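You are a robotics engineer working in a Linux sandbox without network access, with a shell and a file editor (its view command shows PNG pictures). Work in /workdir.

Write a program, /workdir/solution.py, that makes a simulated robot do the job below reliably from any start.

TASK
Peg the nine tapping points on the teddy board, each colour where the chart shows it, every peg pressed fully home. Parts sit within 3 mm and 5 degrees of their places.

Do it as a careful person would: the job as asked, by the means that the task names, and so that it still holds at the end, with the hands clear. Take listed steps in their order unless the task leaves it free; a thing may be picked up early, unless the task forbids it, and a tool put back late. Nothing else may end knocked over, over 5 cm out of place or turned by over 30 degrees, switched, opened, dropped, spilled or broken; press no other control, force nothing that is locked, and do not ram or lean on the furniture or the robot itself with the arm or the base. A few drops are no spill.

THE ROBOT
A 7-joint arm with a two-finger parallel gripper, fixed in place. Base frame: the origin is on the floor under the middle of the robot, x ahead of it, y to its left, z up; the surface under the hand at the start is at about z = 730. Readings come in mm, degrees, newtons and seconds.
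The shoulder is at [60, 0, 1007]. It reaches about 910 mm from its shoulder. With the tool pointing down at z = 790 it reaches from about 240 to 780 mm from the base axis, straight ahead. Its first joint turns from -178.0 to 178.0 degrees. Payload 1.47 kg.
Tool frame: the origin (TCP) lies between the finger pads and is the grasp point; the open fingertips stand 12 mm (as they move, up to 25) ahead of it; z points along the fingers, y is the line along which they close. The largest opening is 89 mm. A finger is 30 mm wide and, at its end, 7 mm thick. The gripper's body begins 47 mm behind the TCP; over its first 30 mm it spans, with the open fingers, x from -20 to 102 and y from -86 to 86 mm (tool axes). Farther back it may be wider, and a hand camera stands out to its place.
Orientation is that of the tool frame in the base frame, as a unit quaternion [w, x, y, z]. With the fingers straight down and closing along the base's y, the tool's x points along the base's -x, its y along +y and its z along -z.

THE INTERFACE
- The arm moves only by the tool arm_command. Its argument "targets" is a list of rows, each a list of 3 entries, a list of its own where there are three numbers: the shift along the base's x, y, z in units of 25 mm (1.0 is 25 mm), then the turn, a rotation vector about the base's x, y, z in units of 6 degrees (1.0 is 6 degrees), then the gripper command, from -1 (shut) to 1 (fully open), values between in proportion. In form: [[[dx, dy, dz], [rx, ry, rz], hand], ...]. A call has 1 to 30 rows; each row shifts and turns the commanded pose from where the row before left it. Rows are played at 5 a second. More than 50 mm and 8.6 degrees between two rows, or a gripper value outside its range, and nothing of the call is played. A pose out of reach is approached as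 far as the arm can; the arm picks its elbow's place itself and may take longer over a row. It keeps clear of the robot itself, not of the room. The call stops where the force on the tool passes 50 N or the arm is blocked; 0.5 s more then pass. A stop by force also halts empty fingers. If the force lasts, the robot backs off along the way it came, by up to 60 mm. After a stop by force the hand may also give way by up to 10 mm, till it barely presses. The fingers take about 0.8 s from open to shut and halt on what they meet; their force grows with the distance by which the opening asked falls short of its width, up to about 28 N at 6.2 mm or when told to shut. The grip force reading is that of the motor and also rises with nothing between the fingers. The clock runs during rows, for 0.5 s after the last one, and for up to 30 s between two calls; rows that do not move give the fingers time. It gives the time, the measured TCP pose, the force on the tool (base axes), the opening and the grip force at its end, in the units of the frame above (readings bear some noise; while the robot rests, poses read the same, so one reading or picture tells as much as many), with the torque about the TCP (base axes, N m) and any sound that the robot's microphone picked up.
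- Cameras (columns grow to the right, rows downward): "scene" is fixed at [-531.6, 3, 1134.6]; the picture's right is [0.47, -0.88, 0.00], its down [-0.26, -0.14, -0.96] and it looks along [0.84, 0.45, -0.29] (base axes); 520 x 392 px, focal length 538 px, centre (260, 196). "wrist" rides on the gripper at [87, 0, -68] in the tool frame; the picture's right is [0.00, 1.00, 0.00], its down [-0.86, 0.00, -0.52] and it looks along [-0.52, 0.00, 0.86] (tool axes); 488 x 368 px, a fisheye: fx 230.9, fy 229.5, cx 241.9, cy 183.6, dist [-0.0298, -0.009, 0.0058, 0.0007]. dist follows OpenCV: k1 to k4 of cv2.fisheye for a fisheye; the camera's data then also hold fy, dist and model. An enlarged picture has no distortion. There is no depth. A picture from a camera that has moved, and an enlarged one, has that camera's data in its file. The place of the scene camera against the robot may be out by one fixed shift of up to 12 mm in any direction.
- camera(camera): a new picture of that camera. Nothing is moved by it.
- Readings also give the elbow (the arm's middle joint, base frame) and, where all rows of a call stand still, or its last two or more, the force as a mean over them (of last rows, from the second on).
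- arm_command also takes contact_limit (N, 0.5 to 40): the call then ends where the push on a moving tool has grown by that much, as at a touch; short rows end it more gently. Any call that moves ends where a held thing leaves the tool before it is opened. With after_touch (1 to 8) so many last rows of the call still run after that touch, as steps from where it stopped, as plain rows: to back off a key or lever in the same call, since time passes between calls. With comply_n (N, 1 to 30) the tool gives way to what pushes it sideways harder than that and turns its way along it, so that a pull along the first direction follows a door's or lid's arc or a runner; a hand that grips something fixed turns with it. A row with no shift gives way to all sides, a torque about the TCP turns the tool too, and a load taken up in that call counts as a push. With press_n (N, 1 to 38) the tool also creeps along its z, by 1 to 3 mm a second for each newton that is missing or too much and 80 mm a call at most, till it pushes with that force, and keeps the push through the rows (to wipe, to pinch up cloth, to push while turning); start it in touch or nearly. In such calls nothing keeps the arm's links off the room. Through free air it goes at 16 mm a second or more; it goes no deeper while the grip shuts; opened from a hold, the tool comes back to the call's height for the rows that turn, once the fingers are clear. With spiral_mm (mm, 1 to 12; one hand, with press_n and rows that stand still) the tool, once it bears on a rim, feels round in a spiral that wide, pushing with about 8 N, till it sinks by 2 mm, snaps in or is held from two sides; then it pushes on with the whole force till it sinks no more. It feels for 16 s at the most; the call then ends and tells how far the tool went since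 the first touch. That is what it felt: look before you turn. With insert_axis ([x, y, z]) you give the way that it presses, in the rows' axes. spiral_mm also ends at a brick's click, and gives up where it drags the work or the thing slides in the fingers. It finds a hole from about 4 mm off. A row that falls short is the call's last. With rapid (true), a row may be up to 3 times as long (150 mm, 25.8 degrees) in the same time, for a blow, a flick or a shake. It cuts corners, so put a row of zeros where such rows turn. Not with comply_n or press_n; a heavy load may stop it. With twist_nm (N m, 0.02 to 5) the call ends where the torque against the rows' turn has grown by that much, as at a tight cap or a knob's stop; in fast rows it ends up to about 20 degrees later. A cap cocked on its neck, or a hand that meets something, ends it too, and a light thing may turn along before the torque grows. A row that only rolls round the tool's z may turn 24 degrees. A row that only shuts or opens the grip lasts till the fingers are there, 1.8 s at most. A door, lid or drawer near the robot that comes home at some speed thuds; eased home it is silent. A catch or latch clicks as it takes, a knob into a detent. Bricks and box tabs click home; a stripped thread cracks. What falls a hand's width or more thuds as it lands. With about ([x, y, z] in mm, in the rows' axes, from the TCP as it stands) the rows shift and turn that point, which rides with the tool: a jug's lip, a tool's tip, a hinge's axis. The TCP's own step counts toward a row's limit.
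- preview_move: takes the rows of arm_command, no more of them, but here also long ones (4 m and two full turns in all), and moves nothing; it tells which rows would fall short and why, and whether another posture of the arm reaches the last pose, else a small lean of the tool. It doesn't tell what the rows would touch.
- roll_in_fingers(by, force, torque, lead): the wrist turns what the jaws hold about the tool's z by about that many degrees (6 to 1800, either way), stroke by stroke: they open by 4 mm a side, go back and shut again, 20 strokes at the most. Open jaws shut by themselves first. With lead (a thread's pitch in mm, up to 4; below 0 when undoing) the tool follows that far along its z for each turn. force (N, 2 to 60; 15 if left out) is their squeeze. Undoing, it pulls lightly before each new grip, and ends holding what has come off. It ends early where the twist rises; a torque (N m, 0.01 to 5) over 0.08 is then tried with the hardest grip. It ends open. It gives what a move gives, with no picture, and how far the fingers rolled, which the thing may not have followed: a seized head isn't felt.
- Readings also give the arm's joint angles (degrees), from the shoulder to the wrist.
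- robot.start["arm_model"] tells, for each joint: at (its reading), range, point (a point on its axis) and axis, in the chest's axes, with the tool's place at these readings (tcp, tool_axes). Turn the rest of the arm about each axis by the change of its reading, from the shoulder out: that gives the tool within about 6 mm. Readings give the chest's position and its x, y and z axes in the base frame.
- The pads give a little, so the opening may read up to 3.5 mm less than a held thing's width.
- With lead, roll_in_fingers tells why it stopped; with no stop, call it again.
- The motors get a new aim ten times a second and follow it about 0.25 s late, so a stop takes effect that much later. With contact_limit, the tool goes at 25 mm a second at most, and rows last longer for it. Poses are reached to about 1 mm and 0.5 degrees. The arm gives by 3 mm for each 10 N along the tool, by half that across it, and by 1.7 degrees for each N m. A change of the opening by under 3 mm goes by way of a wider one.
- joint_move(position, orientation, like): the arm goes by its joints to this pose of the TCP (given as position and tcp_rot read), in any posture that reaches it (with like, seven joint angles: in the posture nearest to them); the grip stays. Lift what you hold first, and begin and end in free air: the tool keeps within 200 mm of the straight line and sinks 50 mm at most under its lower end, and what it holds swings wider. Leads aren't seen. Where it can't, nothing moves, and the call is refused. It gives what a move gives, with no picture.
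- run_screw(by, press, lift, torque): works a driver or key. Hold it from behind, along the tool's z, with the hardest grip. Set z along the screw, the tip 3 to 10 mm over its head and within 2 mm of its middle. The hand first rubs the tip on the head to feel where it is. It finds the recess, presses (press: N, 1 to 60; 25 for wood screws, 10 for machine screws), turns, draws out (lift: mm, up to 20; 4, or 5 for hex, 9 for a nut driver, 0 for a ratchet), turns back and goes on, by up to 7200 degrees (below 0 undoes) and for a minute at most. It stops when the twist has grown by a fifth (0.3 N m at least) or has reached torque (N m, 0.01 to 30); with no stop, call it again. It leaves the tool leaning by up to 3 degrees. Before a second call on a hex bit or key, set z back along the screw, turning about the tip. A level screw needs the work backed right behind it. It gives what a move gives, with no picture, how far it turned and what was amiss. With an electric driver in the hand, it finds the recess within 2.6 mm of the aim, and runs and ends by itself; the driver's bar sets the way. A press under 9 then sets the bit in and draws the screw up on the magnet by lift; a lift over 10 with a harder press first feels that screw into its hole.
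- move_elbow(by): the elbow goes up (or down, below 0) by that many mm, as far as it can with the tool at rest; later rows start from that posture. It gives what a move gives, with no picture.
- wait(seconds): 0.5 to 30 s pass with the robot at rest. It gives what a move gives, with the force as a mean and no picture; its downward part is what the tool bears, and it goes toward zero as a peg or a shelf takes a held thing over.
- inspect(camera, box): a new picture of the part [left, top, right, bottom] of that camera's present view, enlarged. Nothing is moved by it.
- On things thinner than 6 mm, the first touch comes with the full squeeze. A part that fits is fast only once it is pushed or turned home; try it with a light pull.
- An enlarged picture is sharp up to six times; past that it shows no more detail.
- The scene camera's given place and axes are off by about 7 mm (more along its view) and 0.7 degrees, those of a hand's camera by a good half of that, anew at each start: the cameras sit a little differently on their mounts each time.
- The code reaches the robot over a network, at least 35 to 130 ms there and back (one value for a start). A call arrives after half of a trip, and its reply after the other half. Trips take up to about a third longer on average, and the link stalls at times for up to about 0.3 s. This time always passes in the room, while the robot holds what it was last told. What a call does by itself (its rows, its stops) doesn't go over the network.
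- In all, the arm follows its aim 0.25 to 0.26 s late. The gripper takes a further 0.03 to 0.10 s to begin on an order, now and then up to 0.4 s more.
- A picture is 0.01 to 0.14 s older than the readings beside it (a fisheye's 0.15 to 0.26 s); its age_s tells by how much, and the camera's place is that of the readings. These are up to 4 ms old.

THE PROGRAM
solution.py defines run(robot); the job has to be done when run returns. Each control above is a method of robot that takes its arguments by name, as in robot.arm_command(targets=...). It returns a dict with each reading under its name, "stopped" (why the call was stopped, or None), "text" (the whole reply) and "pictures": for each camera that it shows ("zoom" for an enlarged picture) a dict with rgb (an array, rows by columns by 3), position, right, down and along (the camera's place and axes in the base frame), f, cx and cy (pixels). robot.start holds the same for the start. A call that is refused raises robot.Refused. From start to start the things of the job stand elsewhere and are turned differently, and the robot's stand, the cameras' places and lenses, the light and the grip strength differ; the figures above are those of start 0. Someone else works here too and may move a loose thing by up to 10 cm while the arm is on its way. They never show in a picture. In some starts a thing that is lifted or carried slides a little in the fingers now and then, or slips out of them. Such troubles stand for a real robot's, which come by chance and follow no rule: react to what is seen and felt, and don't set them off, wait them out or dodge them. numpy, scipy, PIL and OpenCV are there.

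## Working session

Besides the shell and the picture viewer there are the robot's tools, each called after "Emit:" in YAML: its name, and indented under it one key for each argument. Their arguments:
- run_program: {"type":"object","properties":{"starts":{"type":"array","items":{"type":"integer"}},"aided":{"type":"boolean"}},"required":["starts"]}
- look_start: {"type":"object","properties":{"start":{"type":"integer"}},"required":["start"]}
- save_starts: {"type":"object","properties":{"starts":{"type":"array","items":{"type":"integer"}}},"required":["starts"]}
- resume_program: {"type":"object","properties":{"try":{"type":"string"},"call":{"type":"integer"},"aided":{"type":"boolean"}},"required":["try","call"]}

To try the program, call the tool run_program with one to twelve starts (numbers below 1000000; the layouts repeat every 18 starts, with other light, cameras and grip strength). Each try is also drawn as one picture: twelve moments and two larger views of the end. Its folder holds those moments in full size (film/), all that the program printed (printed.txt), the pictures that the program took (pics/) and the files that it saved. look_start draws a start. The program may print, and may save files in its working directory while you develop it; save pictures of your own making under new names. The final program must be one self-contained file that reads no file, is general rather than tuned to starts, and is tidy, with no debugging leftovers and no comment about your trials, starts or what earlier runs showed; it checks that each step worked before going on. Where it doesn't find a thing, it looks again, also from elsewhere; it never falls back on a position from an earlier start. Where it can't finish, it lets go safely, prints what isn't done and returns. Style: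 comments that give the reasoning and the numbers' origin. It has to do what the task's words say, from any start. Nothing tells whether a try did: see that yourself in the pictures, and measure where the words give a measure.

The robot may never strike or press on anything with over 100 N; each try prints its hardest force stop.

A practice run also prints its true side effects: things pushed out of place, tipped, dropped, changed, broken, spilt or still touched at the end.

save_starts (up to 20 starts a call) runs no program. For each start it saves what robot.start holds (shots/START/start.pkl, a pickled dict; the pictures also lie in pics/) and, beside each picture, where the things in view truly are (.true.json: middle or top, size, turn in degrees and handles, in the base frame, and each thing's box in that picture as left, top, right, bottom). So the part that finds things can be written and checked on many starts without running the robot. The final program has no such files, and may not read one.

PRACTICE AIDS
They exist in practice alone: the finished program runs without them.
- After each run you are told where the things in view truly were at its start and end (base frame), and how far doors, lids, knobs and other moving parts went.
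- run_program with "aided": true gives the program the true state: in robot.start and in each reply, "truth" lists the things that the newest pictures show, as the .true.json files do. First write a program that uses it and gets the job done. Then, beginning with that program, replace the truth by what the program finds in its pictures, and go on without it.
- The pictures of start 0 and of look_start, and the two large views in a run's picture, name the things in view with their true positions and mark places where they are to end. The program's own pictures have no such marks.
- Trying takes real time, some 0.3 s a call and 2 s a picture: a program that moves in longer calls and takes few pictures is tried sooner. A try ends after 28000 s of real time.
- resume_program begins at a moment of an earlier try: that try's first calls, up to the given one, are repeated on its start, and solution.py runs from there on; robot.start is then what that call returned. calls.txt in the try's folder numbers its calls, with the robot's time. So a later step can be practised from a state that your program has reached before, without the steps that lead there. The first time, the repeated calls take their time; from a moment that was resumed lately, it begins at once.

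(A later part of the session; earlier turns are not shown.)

```bash
cd /workdir; cat dev/src/70_job.py
```

```text
# -------------------------------------------------------------------- the job
SURE = 0.14         # from close by, a peg's outline scores 0.18 or more, other things under 0.12
CARRY = 32.0        # over the board: 10 mm above the heads of the pegs in it
GIVE = 0.3          # mm that the arm gives for each newton along the tool, half that across
TRIES = 7           # for each peg
# Where to look for pegs, in board axes: round the board, then farther out.
NEAR_FIELDS = ((-170, -110), (-170, 110), (10, 170), (200, 110), (200, -110), (10, -170))
FAR_FIELDS = ((0, 0), (-330, -100), (-330, 120), (340, 170), (370, 0), (340, -150))


class Job:
    def __init__(self, robot):
        self.robot, self.arm = robot, Arm(robot)
        self.eyes = Eyes(robot, self.arm)
        self.table = self.white = None
        self.seats = {}             # colour: the Peg as it has to end
        self.home = set()           # colours that are pressed home
        self.tries = dict.fromkeys(HUES, 0)
        self.held = None            # the Peg in the fingers, in tool axes

    # ------------------------------------------------------------- looking
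    def look(self, target, distance, radius, prefer, without=()):
        spread = min(24.0, np.degrees(radius / distance))
        travel(self.arm, self.table, *find_view(self.arm, self.table, target, distance, prefer, without, spread))
        return self.eyes.enlarged(target, radius)

    def look_twice(self, target, distance, radius, without=()):
        """Two views of a place, aslant and far enough apart to tell depth.  The
        lanes beside the board are best seen along their length."""
        views = []

        def prefer(rays, tools):
            cost = (beyond(angle(rays, -UP), 22, 38) / 6) ** 2 + (rays @ self.table.axes[:, 0] / 0.5) ** 2
            return cost + sum((beyond(angle(rays, unit(target - v.eye)), 45, 180) / 8) ** 2 for v in views)

        for _ in range(2):
            views.append(self.look(target, distance, radius, prefer, without))
        return views

    def survey(self, fields):
        views = []
        for x, y in fields:
            try:
                views += self.look_twice(self.table.at(x, y, 5), 290, 170, HUES)
            except Trouble as trouble:
                print(f"no view of the field at ({x}, {y}): {trouble}")
        return views

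    def find_board(self):
        """Looks down from high up, first where the start's pictures suggest."""
        level = np.array([*self.arm.shoulder[:2], TABLE_Z + BOARD[2]])
        hints = [spot_board(View(picture), level + 150 * X, 750) for picture in self.robot.start["pictures"].values()]
        away = max(hints, key=lambda hint: hint[0])[1] - level
        for heading in np.degrees(np.arctan2(away[1], away[0])) + np.array([0, -50, 50, -100, 100, -150, 150]):
            out = turn(UP, heading)[:, 0]
            supposed = Table(level + 520 * out, heading - 90)
            try:
                travel(self.arm, supposed, *find_view(self.arm, supposed, supposed.origin, 430, along(0.45 * out - UP)))
            except Trouble:
                continue
            score, origin, yaw = spot_board(self.eyes.whole(), supposed.origin, 350)
            if score > 0.6:
                self.table = Table(origin, yaw)
                return
        raise Trouble("the board was not found")

    def measure_board(self):
        """Views with the hand turned and leant in different ways, which tells the
        camera's errors from the board's place."""
        views, used = [], []

        def prefer(rays, tools):
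            return (beyond(angle(rays, -UP), 0, 30) / 8) ** 2 + sum(
                (beyond(norm(turn_between(tool, tools)), 80, 180) / 20) ** 2
                + (beyond(angle(tools[:, :, 2], tool[:, 2]), 25, 180) / 12) ** 2 for tool in used[-2:])

        for count in range(1, 7):
            views.append(self.look(self.table.at(-5, 18), 290, 135, prefer))
            used.append(self.arm.tool)
            try:
                if count >= 3:
                    self.eyes.mount = calibrate(views, self.table, self.eyes.mount)
                    return views
            except Trouble as trouble:
                print(f"{trouble}; looking again")
        raise Trouble("the board could not be measured")

    def find_chart(self):
        """The chart stands behind the bear's head.  Gives the points by colour."""
        for x, distance in ((-60, 340), (0, 400), (-140, 380), (80, 380)):
            try:
                view = self.look(self.table.at(x, 290, 110), distance, 0.68 * distance,
                                 along(self.table.axes @ [0, 0.75, -0.66], 20))
                self.table.chart, points = read_chart(view, self.table, self.white)
                return points
            except Trouble as trouble:
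                print(f"{trouble}; looking again")
        raise Trouble("the chart could not be read")

    def prepare(self):
        self.arm.aim_fingers(2 * HEAD_R + PLAY)
        self.arm.raise_elbow()
        self.find_board()
        table, views = self.table, self.measure_board()
        self.white = ring_white(views, table)
        points = self.find_chart()
        views += self.survey(NEAR_FIELDS)
        self.eyes.mount = calibrate(views, table, self.eyes.mount)
        self.seats = {colour: Peg(table.at(*POINTS[name], HEAD_L / 2), -UP) for colour, name in points.items()}
        table.clutter = find_strips(views, table, self.white)
        table.clutter += find_clutter(views, table, self.white)
        leads = {colour: self.pegs_in(views, colour, table.at(20, 0), 380) for colour in HUES}
        table.pegs = {colour: found[0][1] for colour, found in leads.items() if found}
        # All pegs are in the way of the hand, so doubts are cleared before any is touched.
        for colour, found in leads.items():
            if not found or (len(found) > 1 and found[1][0] > found[0][0] - 0.1):
                try:
                    self.locate(colour, [peg for _, peg in found])
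                except Trouble as trouble:
                    print(f"{colour}: {trouble}")

    def pegs_in(self, views, colour, around, reach):
        return possible_pegs(views, self.table, colour, self.white, around, reach)

    def guesses(self, colour, leads):
        """Places to look for a peg: the likely ones, then round about them, then everywhere."""
        yield from leads
        for peg in leads[:1]:
            around = np.append(peg.head[:2], self.table.origin[2] + 5)
            yield from (f[1] for f in self.pegs_in(self.look_twice(around, 290, 170, HUES), colour, around, 170))
        for fields in (NEAR_FIELDS, FAR_FIELDS):
            yield from (f[1] for f in self.pegs_in(self.survey(fields), colour, self.table.at(20, 0), 480))

    def locate(self, colour, leads):
        """Measures a peg from close by; gives the evidence of it."""
        self.table.pegs.pop(colour, None)
        for guess in self.guesses(colour, leads):
            self.table.pegs[colour] = guess
            try:
                views = self.look_twice(guess.head, 170, 52, [colour])
            except Trouble:
                continue
            found = self.pegs_in(views, colour, guess.head, 36)
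            if found and found[0][0] > SURE:
                self.table.pegs[colour] = found[0][1]
                return [Evidence(view, colour, self.white) for view in views]
        self.table.pegs.pop(colour, None)
        raise Trouble("the peg was not found")

    # ------------------------------------------------------------ handling
    def in_hand(self):
        """The held peg in the base frame."""
        return Peg(self.arm.place + self.arm.tool @ self.held.head, self.arm.tool @ self.held.axis)

    def pose_for(self, head, axis, tool):
        """The pose nearest to an orientation that gives the held peg this place and axis."""
        now = tool @ self.held.axis
        tool = turn(unit(np.cross(now, axis)), angle(now, axis)) @ tool
        return head - tool @ self.held.head, tool

    def grasp(self, colour, place, tool, width, evidence):
        arm, peg, out = self.arm, self.table.pegs[colour], way_out(tool)
        arm.aim_fingers(width + PLAY)
        travel(arm, self.table, place + BACK_OFF * out, tool)
        # Someone may have moved the peg while the arm was on its way.
        last = Evidence(self.eyes.enlarged(peg.head, 40), colour, self.white)
        _, seen = fit_peg(evidence + [last], peg, 1.0)
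        if fit_peg([last], seen, 0.7)[0] < SURE / 2 and self.tries[colour] % 3:
            raise Trouble("the peg is no longer where it was")
        place = place + seen.head - peg.head
        arm.move(place + 24 * out, tool)
        arm.settle(place + 24 * out, tool)
        if arm.shift(place - arm.place, step=3, contact_limit=4):
            arm.settle(place, tool)
        elif norm(arm.place - place) < 2.5:     # a fingertip on the table
            arm.shift((0.5 + GIVE * norm(arm.force)) * out)
        else:
            raise Trouble("the fingers met something on the way down")
        arm.set_fingers(0)
        if not width - 3.5 < arm.gap < width + 1.5:
            raise Trouble(f"the fingers shut to {arm.gap:.1f} mm instead of {width:.0f}")
        # The pads centre the peg between them and square it to themselves.
        head, axis = (seen.head - arm.place) @ arm.tool, seen.axis @ arm.tool
        axis = unit(axis * ([0, 1, 0] if width > 2 * HEAD_R else [1, 0, 1]))
        self.held = Peg(np.array([head[0], -axis[1] * STEM_L / 2, head[2]]), axis)

    def lift(self):
        arm = self.arm
        if not arm.shift(STEM_L * UP, step=3.5, contact_limit=10):
            raise Trouble("the peg did not come up: " + str(arm.reading["stopped"]))
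        shape = peg_shape(self.in_hand())
        arm.shift(max(0, self.table.origin[2] + CARRY - (shape[:, 2] - shape[:, 3]).min()) * UP)

    def let_go(self):
        """Takes the load off, opens a little and rises clear."""
        arm = self.arm
        if arm.force[2] > 2.5:
            arm.shift(GIVE * (arm.force[2] - 1.5) * UP)
        if arm.grip < -0.9:
            arm.set_fingers(max(arm.gap, 2 * HEAD_R) + PLAY - 1)
        self.held = None
        tips = arm.place[2] - FINGER_END - 10
        if tips < self.table.origin[2] + CARRY:
            arm.shift(18 * way_out(arm.tool), step=6)
            arm.shift(max(0, self.table.origin[2] + CARRY - tips - 18) * UP)

    def carry(self, colour, site, place, tool, width):
        """Takes the held peg over a site and measures how it now sits in the
        fingers; gives that picture."""
        arm = self.arm
        shape = peg_shape(site.peg)
        rise = self.table.origin[2] + CARRY - (shape[:, 2] - shape[:, 3]).min() - (place - site.peg.head + tool @ self.held.head)[2]
        travel(arm, self.table, place + rise * UP, tool, self.held, [colour])
        if arm.gap < width - 3.5:
            raise Trouble("the peg slipped out")
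        view = self.eyes.enlarged(self.in_hand().head - 22 * UP, 46)
        score, held = fit_held(Evidence(view, colour, self.white), arm.place, arm.tool, self.held)
        if score > 0:
            self.held = held
        return view

    def put_down(self, colour, site, tool):
        arm = self.arm
        place, tool = self.pose_for(*site.peg, tool)
        arm.move(place + 4 * UP, tool, contact_limit=5)
        arm.shift(-8 * UP, step=0.8, contact_limit=1.5)
        self.table.pegs[colour] = self.in_hand()
        self.let_go()

    def depth(self):
        """How far the held peg's stem is in the board."""
        peg = self.in_hand()
        return self.table.origin[2] - (peg.head + TIP * peg.axis)[2]

    def ease(self):
        """Gives way to a push from the side, which would tilt the peg."""
        for _ in range(2):
            side = self.arm.force * [1, 1, 0]
            if norm(side) > 2:
                self.arm.shift(GIVE / 2 * side)

    def insert(self, colour, view, tool):
        arm, hole = self.arm, self.seats[colour].head - HEAD_L / 2 * UP
        # Measured in the same picture as the peg, the hole shares its errors.
        ring = find_ring(view, hole, 3) if angle(unit(view.eye - hole), UP) < 50 else None
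        if ring is not None and norm(ring - hole) < 2.5:
            hole = ring
        place, tool = self.pose_for(hole + TIP * UP, -UP, tool)
        if arm.move(place + 4 * UP, tool, contact_limit=5):
            arm.settle(place + 4 * UP, tool)
            arm.shift(-10 * UP, step=1.5, contact_limit=4)
        if arm.reading["stopped"] and self.depth() < 4:
            arm.play([], [], rest=3, press_n=5, spiral_mm=5, insert_axis=[0, 0, -1])
            if self.depth() < 4:
                raise Trouble("the stem did not find the hole")
        self.ease()
        proud = pad_reach(*self.held) + 1.5 - HEAD_L / 2
        if proud <= 0:
            self.press(colour)
        else:
            arm.shift(-(STEM_L - proud - self.depth()) * UP, step=1.2, contact_limit=6)
            self.ease()
        self.table.pegs[colour] = self.in_hand()
        self.let_go()

    def press(self, colour):
        """Presses the held peg home: it snaps in at about 7 N."""
        arm = self.arm
        arm.snapped = False
        for force in (11, 18):
            arm.play([], [], rest=7, press_n=force, insert_axis=[0, 0, -1])
            if arm.snapped:
                break
        # A peg that was home already makes no sound.
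        if arm.snapped or self.depth() > STEM_L - 1:
            self.home.add(colour)

    def peg_in(self, colour):
        """One move of a peg: into its hole, or to a place with a better grip."""
        arm, table, seat = self.arm, self.table, self.seats[colour]
        evidence = self.locate(colour, [table.pegs[colour]] if colour in table.pegs else [])
        peg = table.pegs[colour]
        tip = peg.head + TIP * peg.axis
        if norm((tip - seat.head)[:2]) < HOLE_R and tip[2] < table.origin[2] - 2:
            site = Site(arm, table, colour, seat, seat=True)
            _, grip = best_grip(site, site)
            if grip is None:
                raise Trouble("no room to press the peg home")
            place, tool = site.pose(grip, arm.tool)
            self.grasp(colour, place + peg.head - seat.head, tool, GRIPS.width[grip], evidence)
            if angle(self.in_hand().axis, -UP) > 2.5:
                arm.move(*self.pose_for(np.append(seat.head[:2], peg.head[2]), -UP, tool), contact_limit=8)
            self.ease()
            self.press(colour)
            table.pegs[colour] = self.in_hand()
            return self.let_go()
        _, grip, source, goal = plan(arm, table, colour, seat, 6 + 4 * self.tries[colour])
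        if grip is None:
            raise Trouble("no room to grip the peg")
        width = GRIPS.width[grip]
        self.grasp(colour, *source.pose(grip, arm.tool), width, evidence)
        self.lift()
        place, tool = goal.pose(grip, arm.tool)
        view = self.carry(colour, goal, place, tool, width)
        if goal.seat:
            self.insert(colour, view, tool)
        else:
            self.put_down(colour, goal, tool)

    def recover(self, colour):
        """After trouble: empties the hand without dropping anything, and rises."""
        arm = self.arm
        if self.held is not None:
            self.table.pegs[colour] = self.in_hand()
        self.let_go()

    # ---------------------------------------------------------- the order
    def next_colour(self, colours):
        """Easy pegs go first, which makes room for the awkward ones."""
        costs = {}
        for colour in sorted(colours, key=lambda c: self.tries[c]):
            costs[colour] = 1000 + self.tries[colour]
            if colour in self.table.pegs:
                cost = plan(self.arm, self.table, colour, self.seats[colour], np.inf)[0]
                costs[colour] = min(cost, 100) + 2 * max(0, self.tries[colour] - 1)
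                if costs[colour] < 2:
                    break
        return min(costs, key=costs.get)

    def check_board(self):
        """Looks at the pegs in the board, and takes back those that aren't right."""
        views = self.look_twice(self.table.at(-10, 15, 25), 260, 125, HUES)
        for colour in sorted(self.home):
            seat = self.seats[colour]
            score, peg = fit_peg([Evidence(view, colour, self.white) for view in views], seat, 1.5)
            if score < SURE / 2 or norm(peg.head - seat.head) > 2.5 or angle(peg.axis, seat.axis) > 5:
                print(f"{colour}: does not look right in the board")
                self.home.discard(colour)

    def work(self):
        def open_colours():
            return [c for c in HUES if c not in self.home and self.tries[c] < TRIES]

        while open_colours():
            colour = self.next_colour(open_colours())
            self.tries[colour] += 1
            try:
                self.peg_in(colour)
            except Trouble as trouble:
                print(f"{colour}: {trouble}")
                self.recover(colour)
            if not open_colours():
                self.check_board()


def run(robot):
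    job = Job(robot)
    try:
        job.prepare()
        job.work()
    except Trouble as trouble:
        print(trouble)
    missing = [colour for colour in HUES if colour not in job.home]
    print("not done: " + ", ".join(missing) if missing else "all nine pegs are home")
```

```bash
cd /workdir; cat dev/src/20_space.py dev/src/30_camera.py dev/src/40_board.py
```

```text
# ------------------------------------------------------------ room to move in
FINGER_END, FINGER_HALF = 25.0, 15.0    # the nearly shut fingers, in tool axes
HAND_CAMERA = np.array([87.0, 0.0, -68.0])


def hand_shape(gap):
    """The hand as balls (x, y, z, radius) in tool axes, after the task's
    figures and pictures of it from the front and the side.  The pads, which
    work closest to other things, are points along their edges."""
    inner = gap / 2
    half = [(x, inner + y, FINGER_END, 0) for x in np.linspace(-13.5, 13.5, 10) for y in (0, 7)]
    half += [(x, inner + y, z, 0) for x in (-FINGER_HALF, FINGER_HALF) for y in (0, 7)
             for z in (23.5, 20.5, 17, 13, 9, 4, -2, -8, -14)]
    half += [(x, inner + 11, z, 0) for x in (-8, 0, 8) for z in (15, 7, -2, -12)]
    half += [(x, inner + 7, z, 7) for x in (-9, 9) for z in (-22, -33)]     # knuckle
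    half += [(0, inner + 24, -39, 12), (0, inner + 43, -50, 10)]            # linkage
    half += [(x, y, -59, 14) for x in (-10, 15) for y in (13, 39)]          # body
    half += [(0, 22, -90, 34), (0, 18, -125, 39)]
    half += [(-52, y, z, 5) for y in (5, 15) for z in (-89, -103, -117)]    # box at its back
    half += [(x, 7, z, 9) for x, z in ((84, -82), (96, -75), (104, -88), (91, -95))]  # camera
    half = np.array(half, float)
    # The camera's bracket, the flange, and the wrist in whichever way it points.
    middle = [(65, 0, -108, 12), (0, 0, -170, 55), (0, 0, -247, 120)]
    return np.vstack([half, half * [1, -1, 1, 1], middle])


def peg_shape(peg):
    """A peg as balls."""
    return np.array([[*(peg.head + s * peg.axis), r] for s, r in
                     ((-2, HEAD_R), (2, HEAD_R), (14, STEM_R), (TIP - STEM_R, STEM_R))])


def corner_distance(a, b):
    """Distance from a corner, given those from its two sides; below 0 inside."""
    return np.hypot(np.maximum(a, 0), np.maximum(b, 0)) + np.minimum(np.maximum(a, b), 0)


def box_distance(points, box):
    x, y, z = np.moveaxis(np.abs((points - box.middle) @ box.axes) - box.half, -1, 0)
    return corner_distance(corner_distance(x + box.corner, y + box.corner) - box.corner, z)


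def peg_distance(points, peg):
    offset = points - peg.head
    lengthwise = offset @ peg.axis
    radial = np.sqrt(np.maximum(dot(offset, offset) - lengthwise ** 2, 0))
    return np.minimum(corner_distance(np.abs(lengthwise) - HEAD_L / 2, radial - HEAD_R),
                      corner_distance(np.abs(lengthwise - TIP + STEM_L / 2) - STEM_L / 2, radial - STEM_R))


class Table:
    """What is known to stand on the table."""

    def __init__(self, origin, yaw):
        self.set_board(origin, yaw)
        self.chart = None           # Box
        self.clutter = []           # Boxes: the strips and other low things
        self.pegs = {}              # colour: Peg, loose or in the board

    def set_board(self, origin, yaw):
        self.origin, self.yaw, self.axes = np.array(origin, float), yaw, turn(UP, yaw)
        self.z = self.origin[2] - BOARD[2]

    def at(self, x, y, z=0.0):
        """Base coordinates of board coordinates."""
        return self.origin + np.stack(np.broadcast_arrays(x, y, z), -1) @ self.axes.T

    def on_board(self, points):
        """Board coordinates of base coordinates."""
        return (points - self.origin) @ self.axes

    def boxes(self):
        # The charts of this table and its wall begin some way behind the board.
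        # Till the chart is found, that limit is drawn at the board's very edge.
        limit = 170 if self.chart is None else 360
        back = Box(self.at(0, limit + 500), self.axes, np.array([2000, 500, 2000]))
        board = Box(self.at(0, 0, -BOARD[2] / 2), self.axes, BOARD / 2)
        return [board, back] + self.clutter + ([self.chart] if self.chart else [])

    def distance(self, points):
        """From points to the nearest thing other than a peg."""
        return np.min([box_distance(points, box) for box in self.boxes()], 0)

    def clearance(self, places, tools, shape, without=(), far=40.0):
        """Least distance, up to `far`, from a shape at each pose to anything."""
        points = (places[:, None] + shape[:, :3] @ np.swapaxes(tools, 1, 2)).reshape(-1, 3)
        radius = np.tile(shape[:, 3], len(places))
        foot = points[:, 2] - radius
        room = np.minimum(foot - self.z, far)
        for box in self.boxes():
            near = np.flatnonzero(foot < box.middle[2] + np.abs(box.axes[2]) @ box.half + far)
            room[near] = np.minimum(room[near], box_distance(points[near], box) - radius[near])
        low = np.flatnonzero(foot < self.origin[2] + HEAD_L + STEM_L + far)
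        for colour, peg in self.pegs.items():
            if colour not in without:
                near = low[norm(points[low] - peg.head) < far + TIP + radius[low]]
                room[near] = np.minimum(room[near], peg_distance(points[near], peg) - radius[near])
        return room.reshape(len(places), -1).min(1)

    def hidden(self, eyes, target, without=()):
        """For each eye, whether something stands between it and a point."""
        ways = unit(eyes - target)
        probe = np.array([[0, 0, s, 0] for s in (12, 20, 30, 42, 56, 80, 120)], float)
        tools = np.stack([*across(ways), ways], -1)
        return self.clearance(np.tile(target, (len(eyes), 1)), tools, probe, without) < 4


def find_path(arm, table, goal, shape, without=()):
    """Rows from the present pose to a goal: straight if that is clear, else
    higher up, else by way of the open space over the board's near half."""
    start = (arm.place, arm.tool)
    ends = table.clearance(np.array([start[0], goal[0]]), np.array([start[1], goal[1]]), shape, without)
    wanted = min(14.0, ends.min() - 1)
    routes = []
    for rise in (0, 25, 60, 120):
        first, last = (start[0] + rise * UP, start[1]), (goal[0] + rise * UP, goal[1])
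        routes.append([first, last])
        for x, y in ((0, -40), (-130, -90), (130, -90), (0, -170)):
            between = table.at(x, y)
            between[2] = max(first[0][2], last[0][2])
            routes.append([first, (between, start[1]), (between, goal[1]), last])
            halfway = arm.sweep(first, last)[1]
            routes.append([first, (between, halfway[len(halfway) // 2]), last])
    best = None
    for route in routes:
        stops = [start] + route + [goal]
        legs = [arm.sweep(a, b) for a, b in zip(stops, stops[1:])
                if norm(a[0] - b[0]) + norm(a[1] - b[1]).sum() > 1e-6] or [arm.sweep(start, goal)]
        places, tools = (np.concatenate(part) for part in zip(*legs))
        # Rows lie up to 45 mm apart, so two more poses between them are checked.
        before = np.vstack([start[0], places[:-1]])
        room = min(table.clearance(places + part * (before - places), tools, shape, without).min()
                   for part in (0, 1 / 3, 2 / 3))
        # The robot may start in a pose that the plans would avoid: such rows
        # count only once it has left them.
        unfit = np.isinf(arm.strain(places, tools))
        if np.isinf(arm.strain(start[0][None], start[1][None])[0]):
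            unfit &= np.cumsum(~unfit) > 0
        fault = max(0, wanted - room) + 2 * unfit.sum()
        if room > min(3.0, wanted) and (best is None or fault < best[0]):
            best = (fault, places, tools)
            if fault == 0:
                break
    if best is None:
        raise Trouble("no clear path")
    return best[1:]


def travel(arm, table, place, tool, held=None, without=()):
    """Takes the hand, and the peg that it may hold (in tool axes), to a pose."""
    shape = hand_shape(max(arm.gap, (arm.grip + 1) * FULL_GAP / 2))
    if held is not None:
        shape = np.vstack([shape, peg_shape(held)])
    for _ in range(2):
        if not arm.follow(*find_path(arm, table, (place, tool), shape, without), rest=2):
            raise Trouble("stopped on the way: " + str(arm.reading["stopped"]))
        if norm(arm.place - place) < 5 and norm(turn_between(arm.tool, tool)) < 3:
            return
        if table.clearance(arm.place[None], arm.tool[None], shape, without)[0] > 30:
            arm.raise_elbow()
    raise Trouble("the arm fell short of its pose")


def find_view(arm, table, target, distance, prefer, without=(), spread=0.0):
    """A pose from which the hand camera sees a point from that distance.

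    prefer(rays, tools) gives the cost of looking along each ray.  The part of
    the picture that the fingers leave free reaches from 36 degrees behind the
    tool's z to 13 before it; `spread` degrees of it are kept round the point.
    """
    size, heading = grid((15, 30, 45), range(0, 360, 45))
    leans = np.vstack([np.zeros(3), size[:, None] * turn(UP, heading)[:, :, 0]])
    bearings = np.unique(np.clip([-26, -12, 2], min(-12, spread - 36), max(-12, 13 - spread)))
    lean, spin, bearing = grid(range(len(leans)), range(0, 360, 15), bearings)
    tools = orientation(leans[lean.astype(int)], spin)
    rays = apply(tools, turn(Y, bearing)[:, :, 2])
    places = target - distance * rays - apply(tools, HAND_CAMERA)
    cost = (arm.strain(places, tools) + prefer(rays, tools)
            + norm(turn_between(arm.tool, tools)) / 90 + norm(places - arm.place) / 400)
    order = np.argsort(cost)[:np.isfinite(cost).sum()]
    for first in range(0, len(order), 100):
        some = order[first:first + 100]
        good = table.clearance(places[some], tools[some], hand_shape(30)) > 18
        if target[2] < table.origin[2] + HEAD_L + STEM_L:      # nothing hides a high point
            good &= ~table.hidden(target - distance * rays[some], target, without)
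        if good.any():
            return places[some[good][0]], tools[some[good][0]]
    raise Trouble("no pose to look from")


def along(ray, slack=12.0):
    """A preference for views along a ray."""
    return lambda rays, tools: (angle(rays, unit(ray)) / slack) ** 2


# ------------------------------------------------------------------- pictures
class View:
    """A picture and its camera.  `mount` corrects the camera's given place
    and axes: a shift and a rotation vector, both in its own axes."""

    def __init__(self, picture, mount=np.zeros(6)):
        self.picture, self.rgb = picture, picture["rgb"].astype(np.float32)
        self.size = np.array(self.rgb.shape[1::-1])
        self.focal = np.array([picture["f"], picture.get("fy", picture["f"])])
        # OpenCV counts from the middle of the first pixel, the robot from its corner.
        self.centre = np.array([picture["cx"], picture["cy"]]) - 0.5
        self.set_mount(mount)

    def set_mount(self, mount):
        given = np.stack([unit(self.picture[k]) for k in ("right", "down", "along")], 1)
        self.eye = np.array(self.picture["position"]) + given @ mount[:3]
        self.axes = given @ rotation(mount[3:])

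    def pixels(self, points):
        local = (points - self.eye) @ self.axes
        if self.picture.get("model") == "fisheye":
            off = np.arctan2(norm(local[..., :2]), local[..., 2])
            bent = off * np.polyval([*self.picture["dist"][::-1], 1], np.minimum(off, 1.3) ** 2)
            flat = unit(local[..., :2]) * bent[..., None]
        else:
            flat = local[..., :2] / np.maximum(local[..., 2:], 1e-3)
        return self.centre + self.focal * flat

    def covers(self, pixels, margin=0):
        return ((pixels >= margin) & (pixels <= self.size - 1 - margin)).all(-1)

    def sample(self, pixels, image=None):
        """Colours at an array of pixels with two leading axes."""
        return cv2.remap(self.rgb if image is None else image,
                         np.clip(pixels, -9, 9999).astype(np.float32), None,
                         cv2.INTER_LINEAR, borderMode=cv2.BORDER_REPLICATE)

    def box(self, points):
        """The square of the picture that holds these points."""
        pixels = self.pixels(points)
        low, high = np.clip(pixels.min(0), 0, self.size), np.clip(pixels.max(0), 0, self.size)
        half = np.clip((high - low).max() / 2, 30, self.size.min() / 2)
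        middle = np.clip((low + high) / 2, half, self.size - half)
        return [float(v) for v in (*(middle - half), *(middle + half))]


class Eyes:
    """Takes the hand camera's pictures."""

    def __init__(self, robot, arm):
        self.robot, self.arm, self.mount = robot, arm, np.zeros(6)
        # The start picture, carried along with the tool, tells where a point
        # will appear, which spares a whole picture before each enlarged one.
        self.guide = View(robot.start["pictures"]["wrist"])
        self.guide_pose = (arm.place, arm.tool)

    def whole(self, camera="wrist"):
        picture = self.robot.camera(camera=camera)["pictures"][camera]
        return View(picture, self.mount if camera == "wrist" else np.zeros(6))

    def enlarged(self, middle, radius):
        """An enlarged picture of a ball."""
        local = (middle - self.arm.place) @ self.arm.tool
        rim = local + radius * np.vstack([(a, -a) for a in across(unit(local - HAND_CAMERA))])
        box = self.guide.box(self.guide_pose[0] + rim @ self.guide_pose[1].T)
        return View(self.robot.inspect(camera="wrist", box=box)["pictures"]["zoom"], self.mount)


# Colours against the white of the board's rings, scaled to their largest part.
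HUES = {"red": (1, .32, .31), "orange": (1, .53, .23), "yellow": (1, .88, .21),
        "green": (.44, 1, .53), "blue": (.27, .43, 1), "purple": (.65, .39, 1),
        "pink": (1, .60, .84), "white": (.93, .95, 1), "black": (.89, .92, 1)}
WOODS = {"stem": (1, .70, .45), "strip": (1, .70, .60)}
DARK = 0.36                         # black is darker than this part of white


def likeness(rgb, colour, pale):
    """From 0 to 1, how well white-balanced pixels suit a peg's colour or a
    wood.  Gloss pales a colour; `pale` is the part of it that has to be left."""
    value = np.maximum(np.maximum(rgb[..., 0], rgb[..., 1]), rgb[..., 2]) + 1e-3
    tint, pure = rgb / value[..., None] - 1, np.float32({**HUES, **WOODS}[colour]) - 1
    off = tint - np.clip(tint @ pure / (pure @ pure), pale, 1.3)[..., None] * pure
    # Grain weighs more in the dark, so the tolerance grows there.
    like = 1 / (1 + (dot(off, off) / (0.11 + 0.015 / value) ** 2) ** 2)
    if colour == "black":
        return like / (1 + (value * pale ** 0.3 / DARK) ** 8)
    return like / (1 + ((0.27 if colour == "white" else 0.06) / value) ** 6)


# ------------------------------------------------------- the board, the chart
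# The printed bear as ellipses (x, y, half width, half height) in board axes.
BEAR_FUR = ((0, 52, 77, 75), (0, -72, 62, 67), (-61, 116, 26, 26), (61, 116, 26, 26),
            (-72, -46, 33, 19), (72, -46, 33, 19), (-54, -123, 27, 22), (54, -123, 27, 22))
BEAR_LIGHT = ((0, -86, 31, 36), (0, 28, 26, 27), (-61, 116, 14, 14), (61, 116, 14, 14),
              (-56, -123, 14, 11), (56, -123, 14, 11))
RING_R = 9.5                        # the white ring round each hole
HOLE_R = 5.7


def tones(rgb):
    """Brightness, redness and yellowness as logarithms, so that the light only
    adds to them.  Redness sets the fur off best and is weighted most."""
    red, green, blue = np.moveaxis(np.log(rgb + 12), -1, 0)
    return np.stack([(red + green + blue) / 10, 5 * (red - green), (green - blue) / 2], -1).astype(np.float32)


def bear(x, y):
    """The tones of the bear's picture at these board coordinates."""
    def within(ellipses):
        return np.any([np.hypot((x - a) / w, (y - b) / h) < 1 for a, b, w, h in ellipses], 0)

    rgb = np.full(x.shape + (3,), 160, np.float32)
    rgb[(np.abs(x) < BOARD[0] / 2) & (np.abs(y) < BOARD[1] / 2)] = (195, 160, 110)
    rgb[within(BEAR_FUR)] = (140, 90, 58)
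    rgb[within(BEAR_LIGHT)] = (180, 140, 90)
    return tones(rgb)


def plane(origin, u, v, us, vs):
    """A grid of points on a plane: columns along u, rows along v."""
    return origin + np.multiply.outer(us, u)[None] + np.multiply.outer(vs, v)[:, None]


def flat_tones(view, points):
    """The picture laid onto a grid of points; what it doesn't show is blank."""
    pixels = view.pixels(points)
    flat, seen = tones(view.sample(pixels)), view.covers(pixels)
    flat[~seen] = flat[seen].mean(0) if seen.any() else 0
    return flat


def best_match(image, template):
    """The highest correlation of a template, and the (column, row) of its middle."""
    _, score, _, corner = cv2.minMaxLoc(cv2.matchTemplate(image, template, cv2.TM_CCOEFF_NORMED))
    return score, np.array(corner) + (np.array(template.shape[1::-1]) - 1) / 2


def match_board(view, around, reach, step, yaws):
    """(score, origin, yaw) of the best match for the board within reach of a point."""
    ticks = np.arange(-reach - 170, reach + 171, step)
    template = bear(*np.meshgrid(np.arange(-120, 121, step), np.arange(-160, 161, step)))
    found = []
    for yaw in yaws:
        axes = turn(UP, yaw)
        score, cell = best_match(flat_tones(view, plane(around, *axes.T[:2], ticks, ticks)), template)
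        found.append((score, around + axes[:, :2] @ (ticks[0] + step * cell), yaw))
    return max(found, key=lambda f: f[0])


def spot_board(view, around, reach):
    _, origin, yaw = match_board(view, around, reach, 8, range(0, 360, 9))
    return match_board(view, origin, 24, 2, yaw + np.arange(-8, 9, 2))


def find_ring(view, guess, reach):
    """The point of the board's plane, near a guess, where a view shows an open
    hole in its white ring; None if it shows none."""
    step = 0.25
    ticks = np.arange(-reach - 12, reach + 12.01, step)
    pixels = view.pixels(plane(guess, X, Y, ticks, ticks))
    if not view.covers(pixels[len(ticks) // 2, len(ticks) // 2], 12):
        return None
    # White stands out from brown and tan best in blue.
    flat = np.log(view.sample(pixels)[..., 2] + 12)
    radius = np.hypot(*np.meshgrid(*[np.arange(-12, 12.01, step)] * 2))
    ring = cv2.GaussianBlur(((radius > HOLE_R) & (radius < RING_R)).astype(np.float32), (0, 0), 2)
    score, cell = best_match(flat, ring)
    if score < 0.6:
        return None
    # The ring's outer edge is the more exact one: the hole's wall blurs the inner.
    middle = guess + np.append(ticks[0] + step * cell, 0)
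    ways, radii = turn(UP, np.arange(0, 360, 10))[:, :, 0], np.arange(RING_R - 1.5, RING_R + 1.5, 0.1)
    blue = view.sample(view.pixels(middle + ways[:, None] * radii[:, None]))[..., 2]
    fall = np.maximum(-np.diff(blue, axis=1), 0) ** 3 + 1e-9
    edge = fall @ (radii[1:] + radii[:-1]) / 2 / fall.sum(1)
    fit = least_squares(lambda c: ways[:, :2] @ c[:2] + c[2] - edge, [0, 0, RING_R],
                        loss="cauchy", f_scale=0.15)
    return middle + np.append(fit.x[:2], 0)


def calibrate(views, table, mount):
    """Fits the board's pose and the hand camera's mount to the rings in views
    from different sides.  Gives the mount; the board is set in the table."""
    spots = np.array(list(POINTS.values()))
    seen = []
    for view in views:
        guide, rings = table, table.at(*spots.T)
        if view.covers(view.pixels(rings)).all():
            guide = Table(*match_board(view, table.origin, 30, 2, table.yaw + np.arange(-4, 5, 2))[1:])
        for spot in spots[angle(unit(view.eye - rings), UP) < 50]:
            ring = find_ring(view, guide.at(*spot), 6)
            if ring is not None:
                seen.append((view, spot, view.pixels(ring)))
    if len(seen) < 15:
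        raise Trouble("the board's rings were not seen")

    def misfit(x):
        table.set_board(x[:3], x[3])
        for view in views:
            view.set_mount(x[4:])
        # In mm at the board; the mount is held weakly to the task's 4 mm and 0.4 degrees.
        off = [(view.pixels(table.at(*spot)) - pixel) / view.focal * norm(table.origin - view.eye)
               for view, spot, pixel in seen]
        return np.concatenate(off + [0.15 * x[4:] / [4, 4, 4, 0.4, 0.4, 0.4]])

    fit = least_squares(misfit, [*table.origin, table.yaw, *mount], loss="soft_l1", f_scale=0.3)
    if np.median(np.abs(misfit(fit.x))) > 0.5:
        raise Trouble("the board's rings do not fit its pattern")
    return fit.x[4:]
```

```bash
cd /workdir; cat dev/src/50_pegs.py dev/src/60_plan.py dev/spy.py
```

```text
# ------------------------------------------------------------------- the pegs
def outline_pattern():
    """Where a peg's outline is tested: place along the axis, radius, radius
    of the edge's rounding, angle round the axis, and 1 for the stem."""
    rows = []
    for part, radius, sides, ends in (
            (0, HEAD_R, np.linspace(-5.5, 9.5, 7), ((-HEAD_L / 2, DOME, -1, 11), (HEAD_L / 2, 0.5, 1, 9))),
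            (1, STEM_R, np.linspace(13, 22.5, 5), ((TIP, 2.0, 1, 7),))):
        rows += [(s, radius, 0, a, part) for s in sides for a in (0, np.pi)]
        for s, rounding, way, count in ends:
            rows += [(s - way * rounding, radius - rounding, rounding, way * a, part)
                     for a in (np.arange(count) + 0.5) * np.pi / count]
    return np.array(rows).T


OUTLINE = outline_pattern()
ON_STEM = OUTLINE[4] > 0


def outline(heads, axes, eye):
    """For pegs in many poses: points of the outline seen from an eye, their
    outward directions, and which of them lie clear of the head."""
    s, radius, rounding, around = OUTLINE[:4]
    cos, sin = np.cos(around), np.sin(around)
    ray = unit(heads + 5 * axes - eye)
    facing = dot(ray, axes)[:, None] + 1e-9
    side = unit(np.cross(axes, ray) + 1e-9)
    frame = np.stack([axes, side, np.sign(facing) * np.cross(axes, side)], 1)
    # Seen aslant, each end is an ellipse; these are its normals.
    normals = unit(np.stack(np.broadcast_arrays(cos * (np.abs(facing) + 1e-3), sin), -1))
    outward = normals @ np.stack([side, np.cross(ray, side)], 1)
    points = heads[:, None] + np.stack([s, radius * cos, radius * sin], 1) @ frame + rounding[:, None] * outward
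    past_head = radius * sin + (s - HEAD_L / 2) * np.sqrt(np.maximum(1 / facing ** 2 - 1, 0))
    return points, outward, ~ON_STEM | (np.hypot(radius * cos, past_head) > HEAD_R + 0.5)


class Evidence:
    """Tells how well pegs of one colour, in many poses, suit a view."""

    def __init__(self, view, colour, white):
        self.view, self.colour = view, colour
        rgb = cv2.GaussianBlur(view.rgb, (0, 0), 0.8) / np.float32(white)
        self.roots = np.sqrt(rgb)
        self.like = np.dstack([likeness(rgb, colour, 0.4), likeness(rgb, "stem", 0.5)]).astype(np.float32)

    def __call__(self, heads, axes, width):
        """Mean over the outline of: an edge lies within `width`, with the right
        colour inside.  Where it lacks, the outline counts against the pose."""
        view = self.view
        points, outward, shown = outline(heads, axes, view.eye)
        middle = view.pixels(points)
        step = view.pixels(points + outward) - middle
        width = max(width, 0.8 / np.median(norm(step)))
        edge = norm(view.sample(middle - width * step, self.roots) - view.sample(middle + width * step, self.roots))
        inner, outer = (view.sample(middle + way * (width + 0.6) * step, self.like) for way in (-1, 1))
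        good = edge / (edge + 0.06) * np.where(ON_STEM, inner[..., 1], inner[..., 0])
        if self.colour != "white":      # the grey table looks like white in shade
            good *= np.where(ON_STEM, 1, 1 - 0.3 * outer[..., 0])
        return ((good - 0.25) * (shown & view.covers(middle))).mean(1)


def fit_peg(evidence, guess, spread):
    """(score, Peg) for the best pose within some mm of a guess."""
    ways = np.array(across(guess.axis))

    def score(x, part):
        axes = unit(guess.axis + x[:, 3:] @ ways)
        return np.mean([e(x[:, :3], axes, 0.3 + 1.2 * part ** 2) for e in evidence], 0)

    best, x = climb(score, [*guess.head, 0, 0], np.array([spread] * 3 + [0.15] * 2))
    return best, Peg(x[:3], unit(guess.axis + x[3:] @ ways))


def search_peg(evidence, near, reach):
    """(score, Peg) for a peg whose head is near a point, whichever way it lies."""
    random = np.random.default_rng(0)
    fits = []
    # Each range of tilts has a search of its own, lest a lucky try crowd it out.
    for tilts in ((0, 8), (15, 65), (80, 100), (100, 130)):
        lean = random.uniform(*tilts, (1200, 1)) * turn(UP, random.uniform(0, 360, 1200))[:, :, 0]
        heads, axes = near + random.normal(size=lean.shape) * reach / 2, -rotation(lean)[:, :, 2]
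        for width in (3.5, 2.5, 1.7):
            best = np.argsort(-np.mean([e(heads, axes, width) for e in evidence], 0))[:20]
            guess = Peg(heads[best[0]], axes[best[0]])
            heads, axes = np.repeat(heads[best], 20, 0), np.repeat(axes[best], 20, 0)
            heads = heads + random.normal(size=heads.shape) * width / 2
            axes = unit(axes + random.normal(size=axes.shape) * width * tilts[1] ** 0.5 / 200)
        fits.append(fit_peg(evidence, guess, 1.5))
    return max(fits, key=lambda f: f[0])


def fit_held(evidence, place, tool, held):
    """(score, Peg in tool axes) for a held peg, which can only slide and turn
    between the pads.  One view tells depth poorly, so small moves are favoured."""
    def poses(x):
        return held.head + x[:, :3], apply(turn(Y, x[:, 3]), held.axis)

    def score(x, part):
        heads, axes = poses(x)
        moved = np.log1p(dot(x, x / np.array([3, 1, 3, 6]) ** 2))
        return evidence(place + heads @ tool.T, axes @ tool.T, 0.3 + 1.5 * part ** 2) - 0.012 * moved

    tries = np.random.default_rng(0).normal(size=(3000, 4)) * [5, 0, 5, 15]
    starts = [np.zeros(4), *tries[np.argsort(-score(tries, 1))[:2]]]
    best, x = max((climb(score, start, np.array([1.5, 0.4, 1.5, 5])) for start in starts), key=lambda f: f[0])
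    return best, Peg(*(part[0] for part in poses(x[None])))


def blobs(view, scale, colour, white):
    """Two maps of a view with `scale` pixels for each mm: how well a patch suits
    a colour, and how much it looks like a head, which is ringed by something else."""
    shrink = min(1.0, 0.7 / scale)
    rgb = cv2.resize(view.rgb, None, fx=shrink, fy=shrink, interpolation=cv2.INTER_AREA) / np.float32(white)
    scale *= shrink
    like = cv2.GaussianBlur(likeness(rgb, colour, 0.7), (0, 0), 2.5 * scale)
    level = like
    if colour == "white":           # it is a fifth brighter than the grey table, and no more
        level = cv2.GaussianBlur(5 * np.log(rgb.mean(-1) + 0.05), (0, 0), 2.5 * scale)
    ring = np.sort([np.roll(level, np.round(19 * scale * way[:2]).astype(int), (0, 1))
                    for way in turn(UP, np.arange(0, 360, 30))[:, :, 0]], 0)[-3]
    return cv2.resize(np.dstack([like, np.clip(level - ring, 0, 1) * like]).astype(np.float32), tuple(view.size))


def possible_pegs(views, table, colour, white, around, reach):
    """(score, Peg) for what may be a peg of a colour within reach of a point, best first.

    Blobs that line up in several views give places, from a lying head's height
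    to that of one standing on the board; the outline decides between them."""
    ticks = np.arange(-reach, reach + 1, 3.0)
    points = np.concatenate([plane(np.append(around[:2], table.z + height), X, Y, ticks, ticks)
                             for height in (9, 17, 25, 31, 37, 45, 52)])
    sums, seen = np.zeros((*points.shape[:2], 2)), np.zeros(points.shape[:2])
    for view in views:
        pixels = view.pixels(points)
        covered = view.covers(pixels, 8)
        if covered.any():
            scale = view.focal[0] / np.median(norm(points[covered][::20] - view.eye))
            sums += covered[..., None] * view.sample(pixels, blobs(view, scale, colour, white))
            seen += covered
    keep = (seen > 1) & (sums[..., 0] > 0.25 * seen) & (sums[..., 1] > 0.03 * seen)
    # Print on the board or the chart is no peg: a head stands off them.
    keep[keep] = table.distance(points[keep]) > 6
    points, votes = points[keep], sums[keep, 1] / (seen[keep] + 2)
    if not len(points):
        return []
    evidence = [Evidence(view, colour, white) for view in views]
    rankings = [votes]
    if colour == "black":           # against a dark gap it makes no blob, but has its outline
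        points, votes = (a[np.argsort(-votes)[:6000]] for a in (points, votes))
        standing = np.tile(-UP, (len(points), 1))
        rankings = [votes, np.sum([e(points, standing, 2.0) for e in evidence], 0)
                    / (2 + np.sum([v.covers(v.pixels(points)) for v in views], 0))]
    found, fresh = [], np.ones(len(points), bool)
    for ranking in rankings * 3:
        i = np.argmax(ranking * fresh)
        if not fresh[i] or ranking[i] < 0.55 * ranking.max():
            continue
        fresh &= norm((points - points[i]) * [1, 1, 0.3]) > 16
        showing = sorted((e for e in evidence if e.view.covers(e.view.pixels(points[i]), 8)),
                         key=lambda e: norm(points[i] - e.view.eye) / e.view.focal[0])[:4]
        # Of a white peg, the lit top makes the blob.
        score, peg = search_peg(showing, points[i] - (6 * UP if colour == "white" else 0), 9)
        if score > 0.05 and table.distance(peg.head) > 5.5:
            found.append((score + votes[i] / 3, score, peg))
    return [(score, peg) for _, score, peg in sorted(found, key=lambda f: -f[0])]


# ---------------------------------------------------------------------- grips
PLAY = 8.0                          # the fingers open by so much more than the peg's width
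FINGER_ROOM = 2.5                   # left between the fingertips and the board
BACK_OFF = 45.0                     # from a grip to the pose before it

# The peg in tool axes, the tool in the peg's axes, and the width between the pads.
Grips = namedtuple("Grips", "head axis tool width cost")


def pad_reach(heads, axes):
    """How far the pads reach from the middle of a held head toward its stem."""
    return FINGER_HALF * np.abs(axes[..., 0]) + FINGER_END * axes[..., 2] - dot(heads, axes)


def side_grips():
    """Grips across the head: good if its straight part lies well inside the pads."""
    slant, x, z = grid(np.arange(-142.5, 143, 7.5), np.arange(-12, 13, 3), np.arange(14.5, 29, 1.5))
    heads, axes = np.stack([x, 0 * x, z], 1), turn(Y, slant)[:, :, 2]
    line = heads[:, None] + np.arange(DOME - HEAD_L / 2 + 0.25, HEAD_L / 2, 0.5)[:, None] * axes[:, None]
    inside = np.minimum(FINGER_HALF - np.abs(line[..., 0]), FINGER_END - line[..., 2])
    length = 0.5 * np.clip(inside / 3, 0, 1).sum(1)
    cost = (beyond(length, 10, 99) / 2) ** 2 + (x / 14) ** 2 + (slant / 60) ** 2
    return [a[length > 6] for a in (heads, axes, turn(Y, -slant), 0 * x + 2 * HEAD_R, cost)]


def end_grips():
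    """Grips from end to end, for a lying peg with no room at its sides."""
    way, x, z = grid((-1, 1), np.arange(-10, 11, 2.5), np.arange(15, 22, 1.5))
    heads = np.stack([x, -way * STEM_L / 2, z], 1)
    cost = 7 + (beyond(np.minimum(FINGER_HALF - np.abs(x), FINGER_END - z), 7, 99) / 1.2) ** 2
    return [heads, np.outer(way, Y), turn(X, 90 * way), 0 * x + HEAD_L + STEM_L, cost]


GRIPS = Grips(*map(np.concatenate, zip(side_grips(), end_grips())))


def one_grip(held, width):
    """The grip on a peg that is held."""
    second = unit(np.cross(held.axis, X) if width > 2 * HEAD_R else Y - held.axis[1] * held.axis)
    tool = np.array([np.cross(second, held.axis), second, held.axis])
    return Grips(*(np.array([part]) for part in (held.head, held.axis, tool, width, 0.0)))


def way_out(tools):
    """The most upward direction in which the open fingers can leave a peg."""
    return unit(UP - tools[..., 2:, 1] * tools[..., 1])


class Site:
    """A place for a peg, and for each grip and each roll about the peg's axis
    the hand's pose there and its cost.  Room is checked only when asked for."""

    def __init__(self, arm, table, colour, peg, seat=False, grips=GRIPS):
        self.table, self.colour, self.peg, self.seat, self.grips = table, colour, peg, seat, grips
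        level, other = across(peg.axis)
        rolls = np.arange(0, 360, 15) if angle(peg.axis, -UP) < 60 else np.add.outer(
            range(0, 360, 90), (-37, -26, -16, -8, 0, 8, 16, 26, 37)).ravel()
        self.tools = (turn(peg.axis, rolls) @ np.stack([-other, level, peg.axis], 1))[None] @ grips.tool[:, None]
        self.places = peg.head - apply(self.tools, grips.head[:, None])
        self.costs = np.zeros(self.places.shape[:2])
        if seat:
            # Pads that reach past the head leave it proud, to be pressed home
            # afterwards.  The stem stands by itself from about half its length on.
            proud = np.maximum(0, pad_reach(grips.head, grips.axis) + FINGER_ROOM - HEAD_L / 2)[:, None]
            self.places += proud[..., None] * UP
            self.costs += np.where(proud > 7, np.inf, 2 * (proud > 0) + (proud / 3.5) ** 2)
        up = self.tools[..., 2, :]
        lean = np.degrees(np.arccos(np.clip(-up[..., 2], -1, 1)))
        lowest = (self.places[..., 2] + FINGER_END * up[..., 2] - 13.5 * np.abs(up[..., 0])
                  - ((grips.width[:, None] + PLAY) / 2 + 7) * np.abs(up[..., 1]))
        under = table.origin[2] if (np.abs(table.on_board(peg.head)[:2]) < BOARD[:2] / 2 - 15).all() else table.z
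        self.costs[(lean > 62) | (lowest < under + 1.2)] = np.inf
        some = np.isfinite(self.costs)
        self.costs[some] += (lean[some] / 40) ** 2 + np.maximum(
            *(arm.strain(self.places[some] + rise * UP, self.tools[some]) for rise in (0, BACK_OFF)))
        self.checked = np.zeros(len(grips.cost), bool)
        if seat and any(peg_distance(peg.head, p) < HEAD_R for c, p in table.pegs.items() if c != colour):
            self.costs[:] = np.inf

    def check(self, some):
        """Adds the cost of little room, at the peg and on the way to it."""
        some = some[~self.checked[some]]
        self.checked[some] = True
        for width in np.unique(self.grips.width[some]):
            same = some[self.grips.width[some] == width]
            which, rolls = np.nonzero(np.isfinite(self.costs[same]))
            if not len(rolls):
                continue
            places, tools = self.places[same[which], rolls], self.tools[same[which], rolls]
            # The first test is for touching; the others, begun a little higher so
            # that the surface under the peg doesn't count, are for a margin.
            room = np.array([self.table.clearance(places + rise * way_out(tools), tools,
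                                                  hand_shape(width + PLAY), [self.colour], far=7)
                             for rise in (0, 3, 12, 26, BACK_OFF)])
            self.costs[same[which], rolls] += np.where(
                room.min(0) < 1.2, np.inf, (beyond(room[1:].min(0), 6, 99) / 1.6) ** 2)

    def pose(self, grip, like):
        """The best pose for a grip; of equal ones, the nearest to an orientation."""
        roll = np.argmin(self.costs[grip] + norm(turn_between(like, self.tools[grip])) / 200)
        return self.places[grip, roll], self.tools[grip, roll]


def best_grip(source, goal, under=np.inf):
    """(cost, index) of the best grip that works at two sites, if it costs less than `under`."""
    while True:
        costs = GRIPS.cost + source.costs.min(1) + goal.costs.min(1)
        order = np.argsort(costs)[:(costs < under).sum()]
        if not len(order):
            return np.inf, None
        unchecked = order[~(source.checked & goal.checked)[order]]
        if order[0] not in unchecked:
            return costs[order[0]], order[0]
        source.check(unchecked[:16])
        goal.check(unchecked[:16][np.isfinite(source.costs[unchecked[:16]].min(1))])


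def resting_places(table, colour):
    """Poses in which a peg can lie or stand on the board, clear of its edges,
    its holes and other pegs."""
    others = [peg for c, peg in table.pegs.items() if c != colour]
    for x, y in ((0, -95), (55, -5), (-45, -95), (45, -105), (20, 70)):
        lying = [Peg(table.at(x, y, HEAD_R), axis) for axis in turn(UP, np.arange(0, 360, 45))[:, :, 0]]
        for peg in lying + [Peg(table.at(x, y, TIP), -UP)]:
            if all(peg_distance(peg_shape(peg)[:, :3], other).min() > 22 for other in others):
                yield peg


def plan(arm, table, colour, seat, detour):
    """(cost, grip, source, goal) for a peg's next move.  The goal is its seat;
    or, where a grip that can take it up can't put it in, a place to lay it
    down and grip it anew, which costs `detour` more."""
    source, seat = Site(arm, table, colour, table.pegs[colour]), Site(arm, table, colour, seat, seat=True)
    best = (*best_grip(source, seat), source, seat)
    if best[0] > detour + 4:
        for peg in resting_places(table, colour):
            rest = Site(arm, table, colour, peg)
            second, _ = best_grip(rest, seat, best[0] - detour)
            if np.isfinite(second):
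                first, grip = best_grip(source, rest, best[0] - detour - second)
                if grip is not None:
                    best = (first + second + detour, grip, source, rest)
    return best



# ---- development wrapper: logs, uses truth only for printing
import pickle, time as _time
_run=run; LOG=open('log.txt','w'); PICS=[]
def say(*a): print(*a,file=LOG,flush=True)
def r1(v): return np.round(np.asarray(v,float),1).tolist()
class Spy:
    def __init__(s,robot): s.r=robot; s.start=robot.start; s.Refused=robot.Refused; s.T={}; s.n=0; s.t=0
    def __getattr__(s,name):
        f=getattr(s.r,name)
        def g(**k):
            o=f(**k); s.n+=1; s.t=o.get('time_s',s.t)
            for t in o.get('truth',[]): s.T[t['name']]=t
            if name=='arm_command':
                a=np.array([r[0] for r in k['targets']]).sum(0)*25; opt={x:y for x,y in k.items() if x not in('targets','insert_axis')}
                extra=[l for l in o['text'].split('\n') if any(w in l for w in ('heard','spiral','touch','short'))]
                say('   #%d t%.0f'%(s.n,s.t),len(k['targets']),r1(a),opt or '','->',o['position'],'F',o.get('mean force',o['contact_force']),'gap',o['finger_gap'],o['stopped'] or '',' '.join(extra)[:150])
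            else:
                say('   #%d'%s.n,name)
                for p in o.get('pictures',{}).values(): PICS.append(dict(n=s.n,pic=p,reading={x:y for x,y in o.items() if x!='pictures'}))
            return o
        return g
def err(job,colour,peg):
    t=job.robot.T.get(colour+' peg')
    return '' if t is None else 'err %s tilt %.1f/%s'%(r1(peg.head+7*peg.axis-t['centre']),angle(peg.axis,-UP),t.get('tilt'))
def wrap(name,after=None):
    f=getattr(Job,name)
    def g(self,*a,**k):
        say(name,a[0] if a and isinstance(a[0],str) else '','cpu %.0f'%_time.process_time())
        try: r=f(self,*a,**k)
        except Trouble as e: say('TROUBLE in',name,e); raise
        if after: say('=',name,after(self,a,r))
        return r
    setattr(Job,name,g)
for n in ('find_board','measure_board','find_chart','survey','put_down','press','let_go','lift','recover','check_board','peg_in'): wrap(n)
wrap('prepare',lambda j,a,r:(r1(j.table.origin),r1(j.table.yaw),r1(j.eyes.mount),len(j.table.clutter),{c:err(j,c,p) for c,p in j.table.pegs.items()}))
wrap('locate',lambda j,a,r:(a[0],r1(j.table.on_board(j.table.pegs[a[0]].head)),err(j,a[0],j.table.pegs[a[0]])))
wrap('grasp',lambda j,a,r:(a[0],r1(j.held.head),r1(np.degrees(np.arctan2(j.held.axis[0],j.held.axis[2]))),'lean %.0f'%angle(j.arm.tool[:,2],-UP),j.arm.reading['joint angles']))
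wrap('carry',lambda j,a,r:(a[0],r1(j.held.head),r1(np.degrees(np.arctan2(j.held.axis[0],j.held.axis[2]))),err(j,a[0],j.in_hand())))
wrap('insert')
def _wrapf(name,show):
    f=globals()[name]
    def g(*a,**k):
        r=f(*a,**k); say('  ~',name,show(a,r)); return r
    globals()[name]=g
_wrapf('fit_held',lambda a,r:(round(float(r[0]),2),r1(r[1].head-a[3].head),r1(angle(r[1].axis,a[3].axis))))
_wrapf('possible_pegs',lambda a,r:(a[2],[(round(float(s),2),r1(a[1].on_board(p.head)),int(angle(p.axis,-UP))) for s,p in r]))
_wrapf('spot_board',lambda a,r:(round(r[0],2),r1(r[1]),r[2]))
_wrapf('plan',lambda a,r:(a[2],round(float(r[0]),1),r[3].seat))
_fit=fit_peg
def fit_peg(ev,guess,spread):
    r=_fit(ev,guess,spread)
    if spread<1.5 or any(guess is s for s in getattr(JOB[0],'seats',{}).values()): say('  ~ fit',ev[0].colour,len(ev),round(float(r[0]),2),r1(r[1].head-guess.head),r1(angle(r[1].axis,guess.axis)))
    return r
JOB=[None]; _init=Job.__init__
def init(self,robot): _init(self,robot); JOB[0]=self
Job.__init__=init
def run(robot):
    spy=Spy(robot)
    try: _run(spy)
    finally:
        j=JOB[0]; print('t=%.0f calls=%d cpu=%.0f'%(spy.t,spy.n,_time.process_time()),'tries',''.join(str(v) for v in j.tries.values()))
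        for p in PICS: p['pic']={k:(cv2.imencode('.png',v)[1] if k=='rgb' else v) for k,v in p['pic'].items()}
        tb=j.table
        pickle.dump(dict(start=robot.start,pics=PICS,mount=j.eyes.mount,white=j.white,table=tb and dict(origin=tb.origin,yaw=tb.yaw,chart=tb.chart and tuple(tb.chart),clutter=[tuple(c) for c in tb.clutter],pegs={c:tuple(p) for c,p in tb.pegs.items()})),open('log.pkl','wb'))
```

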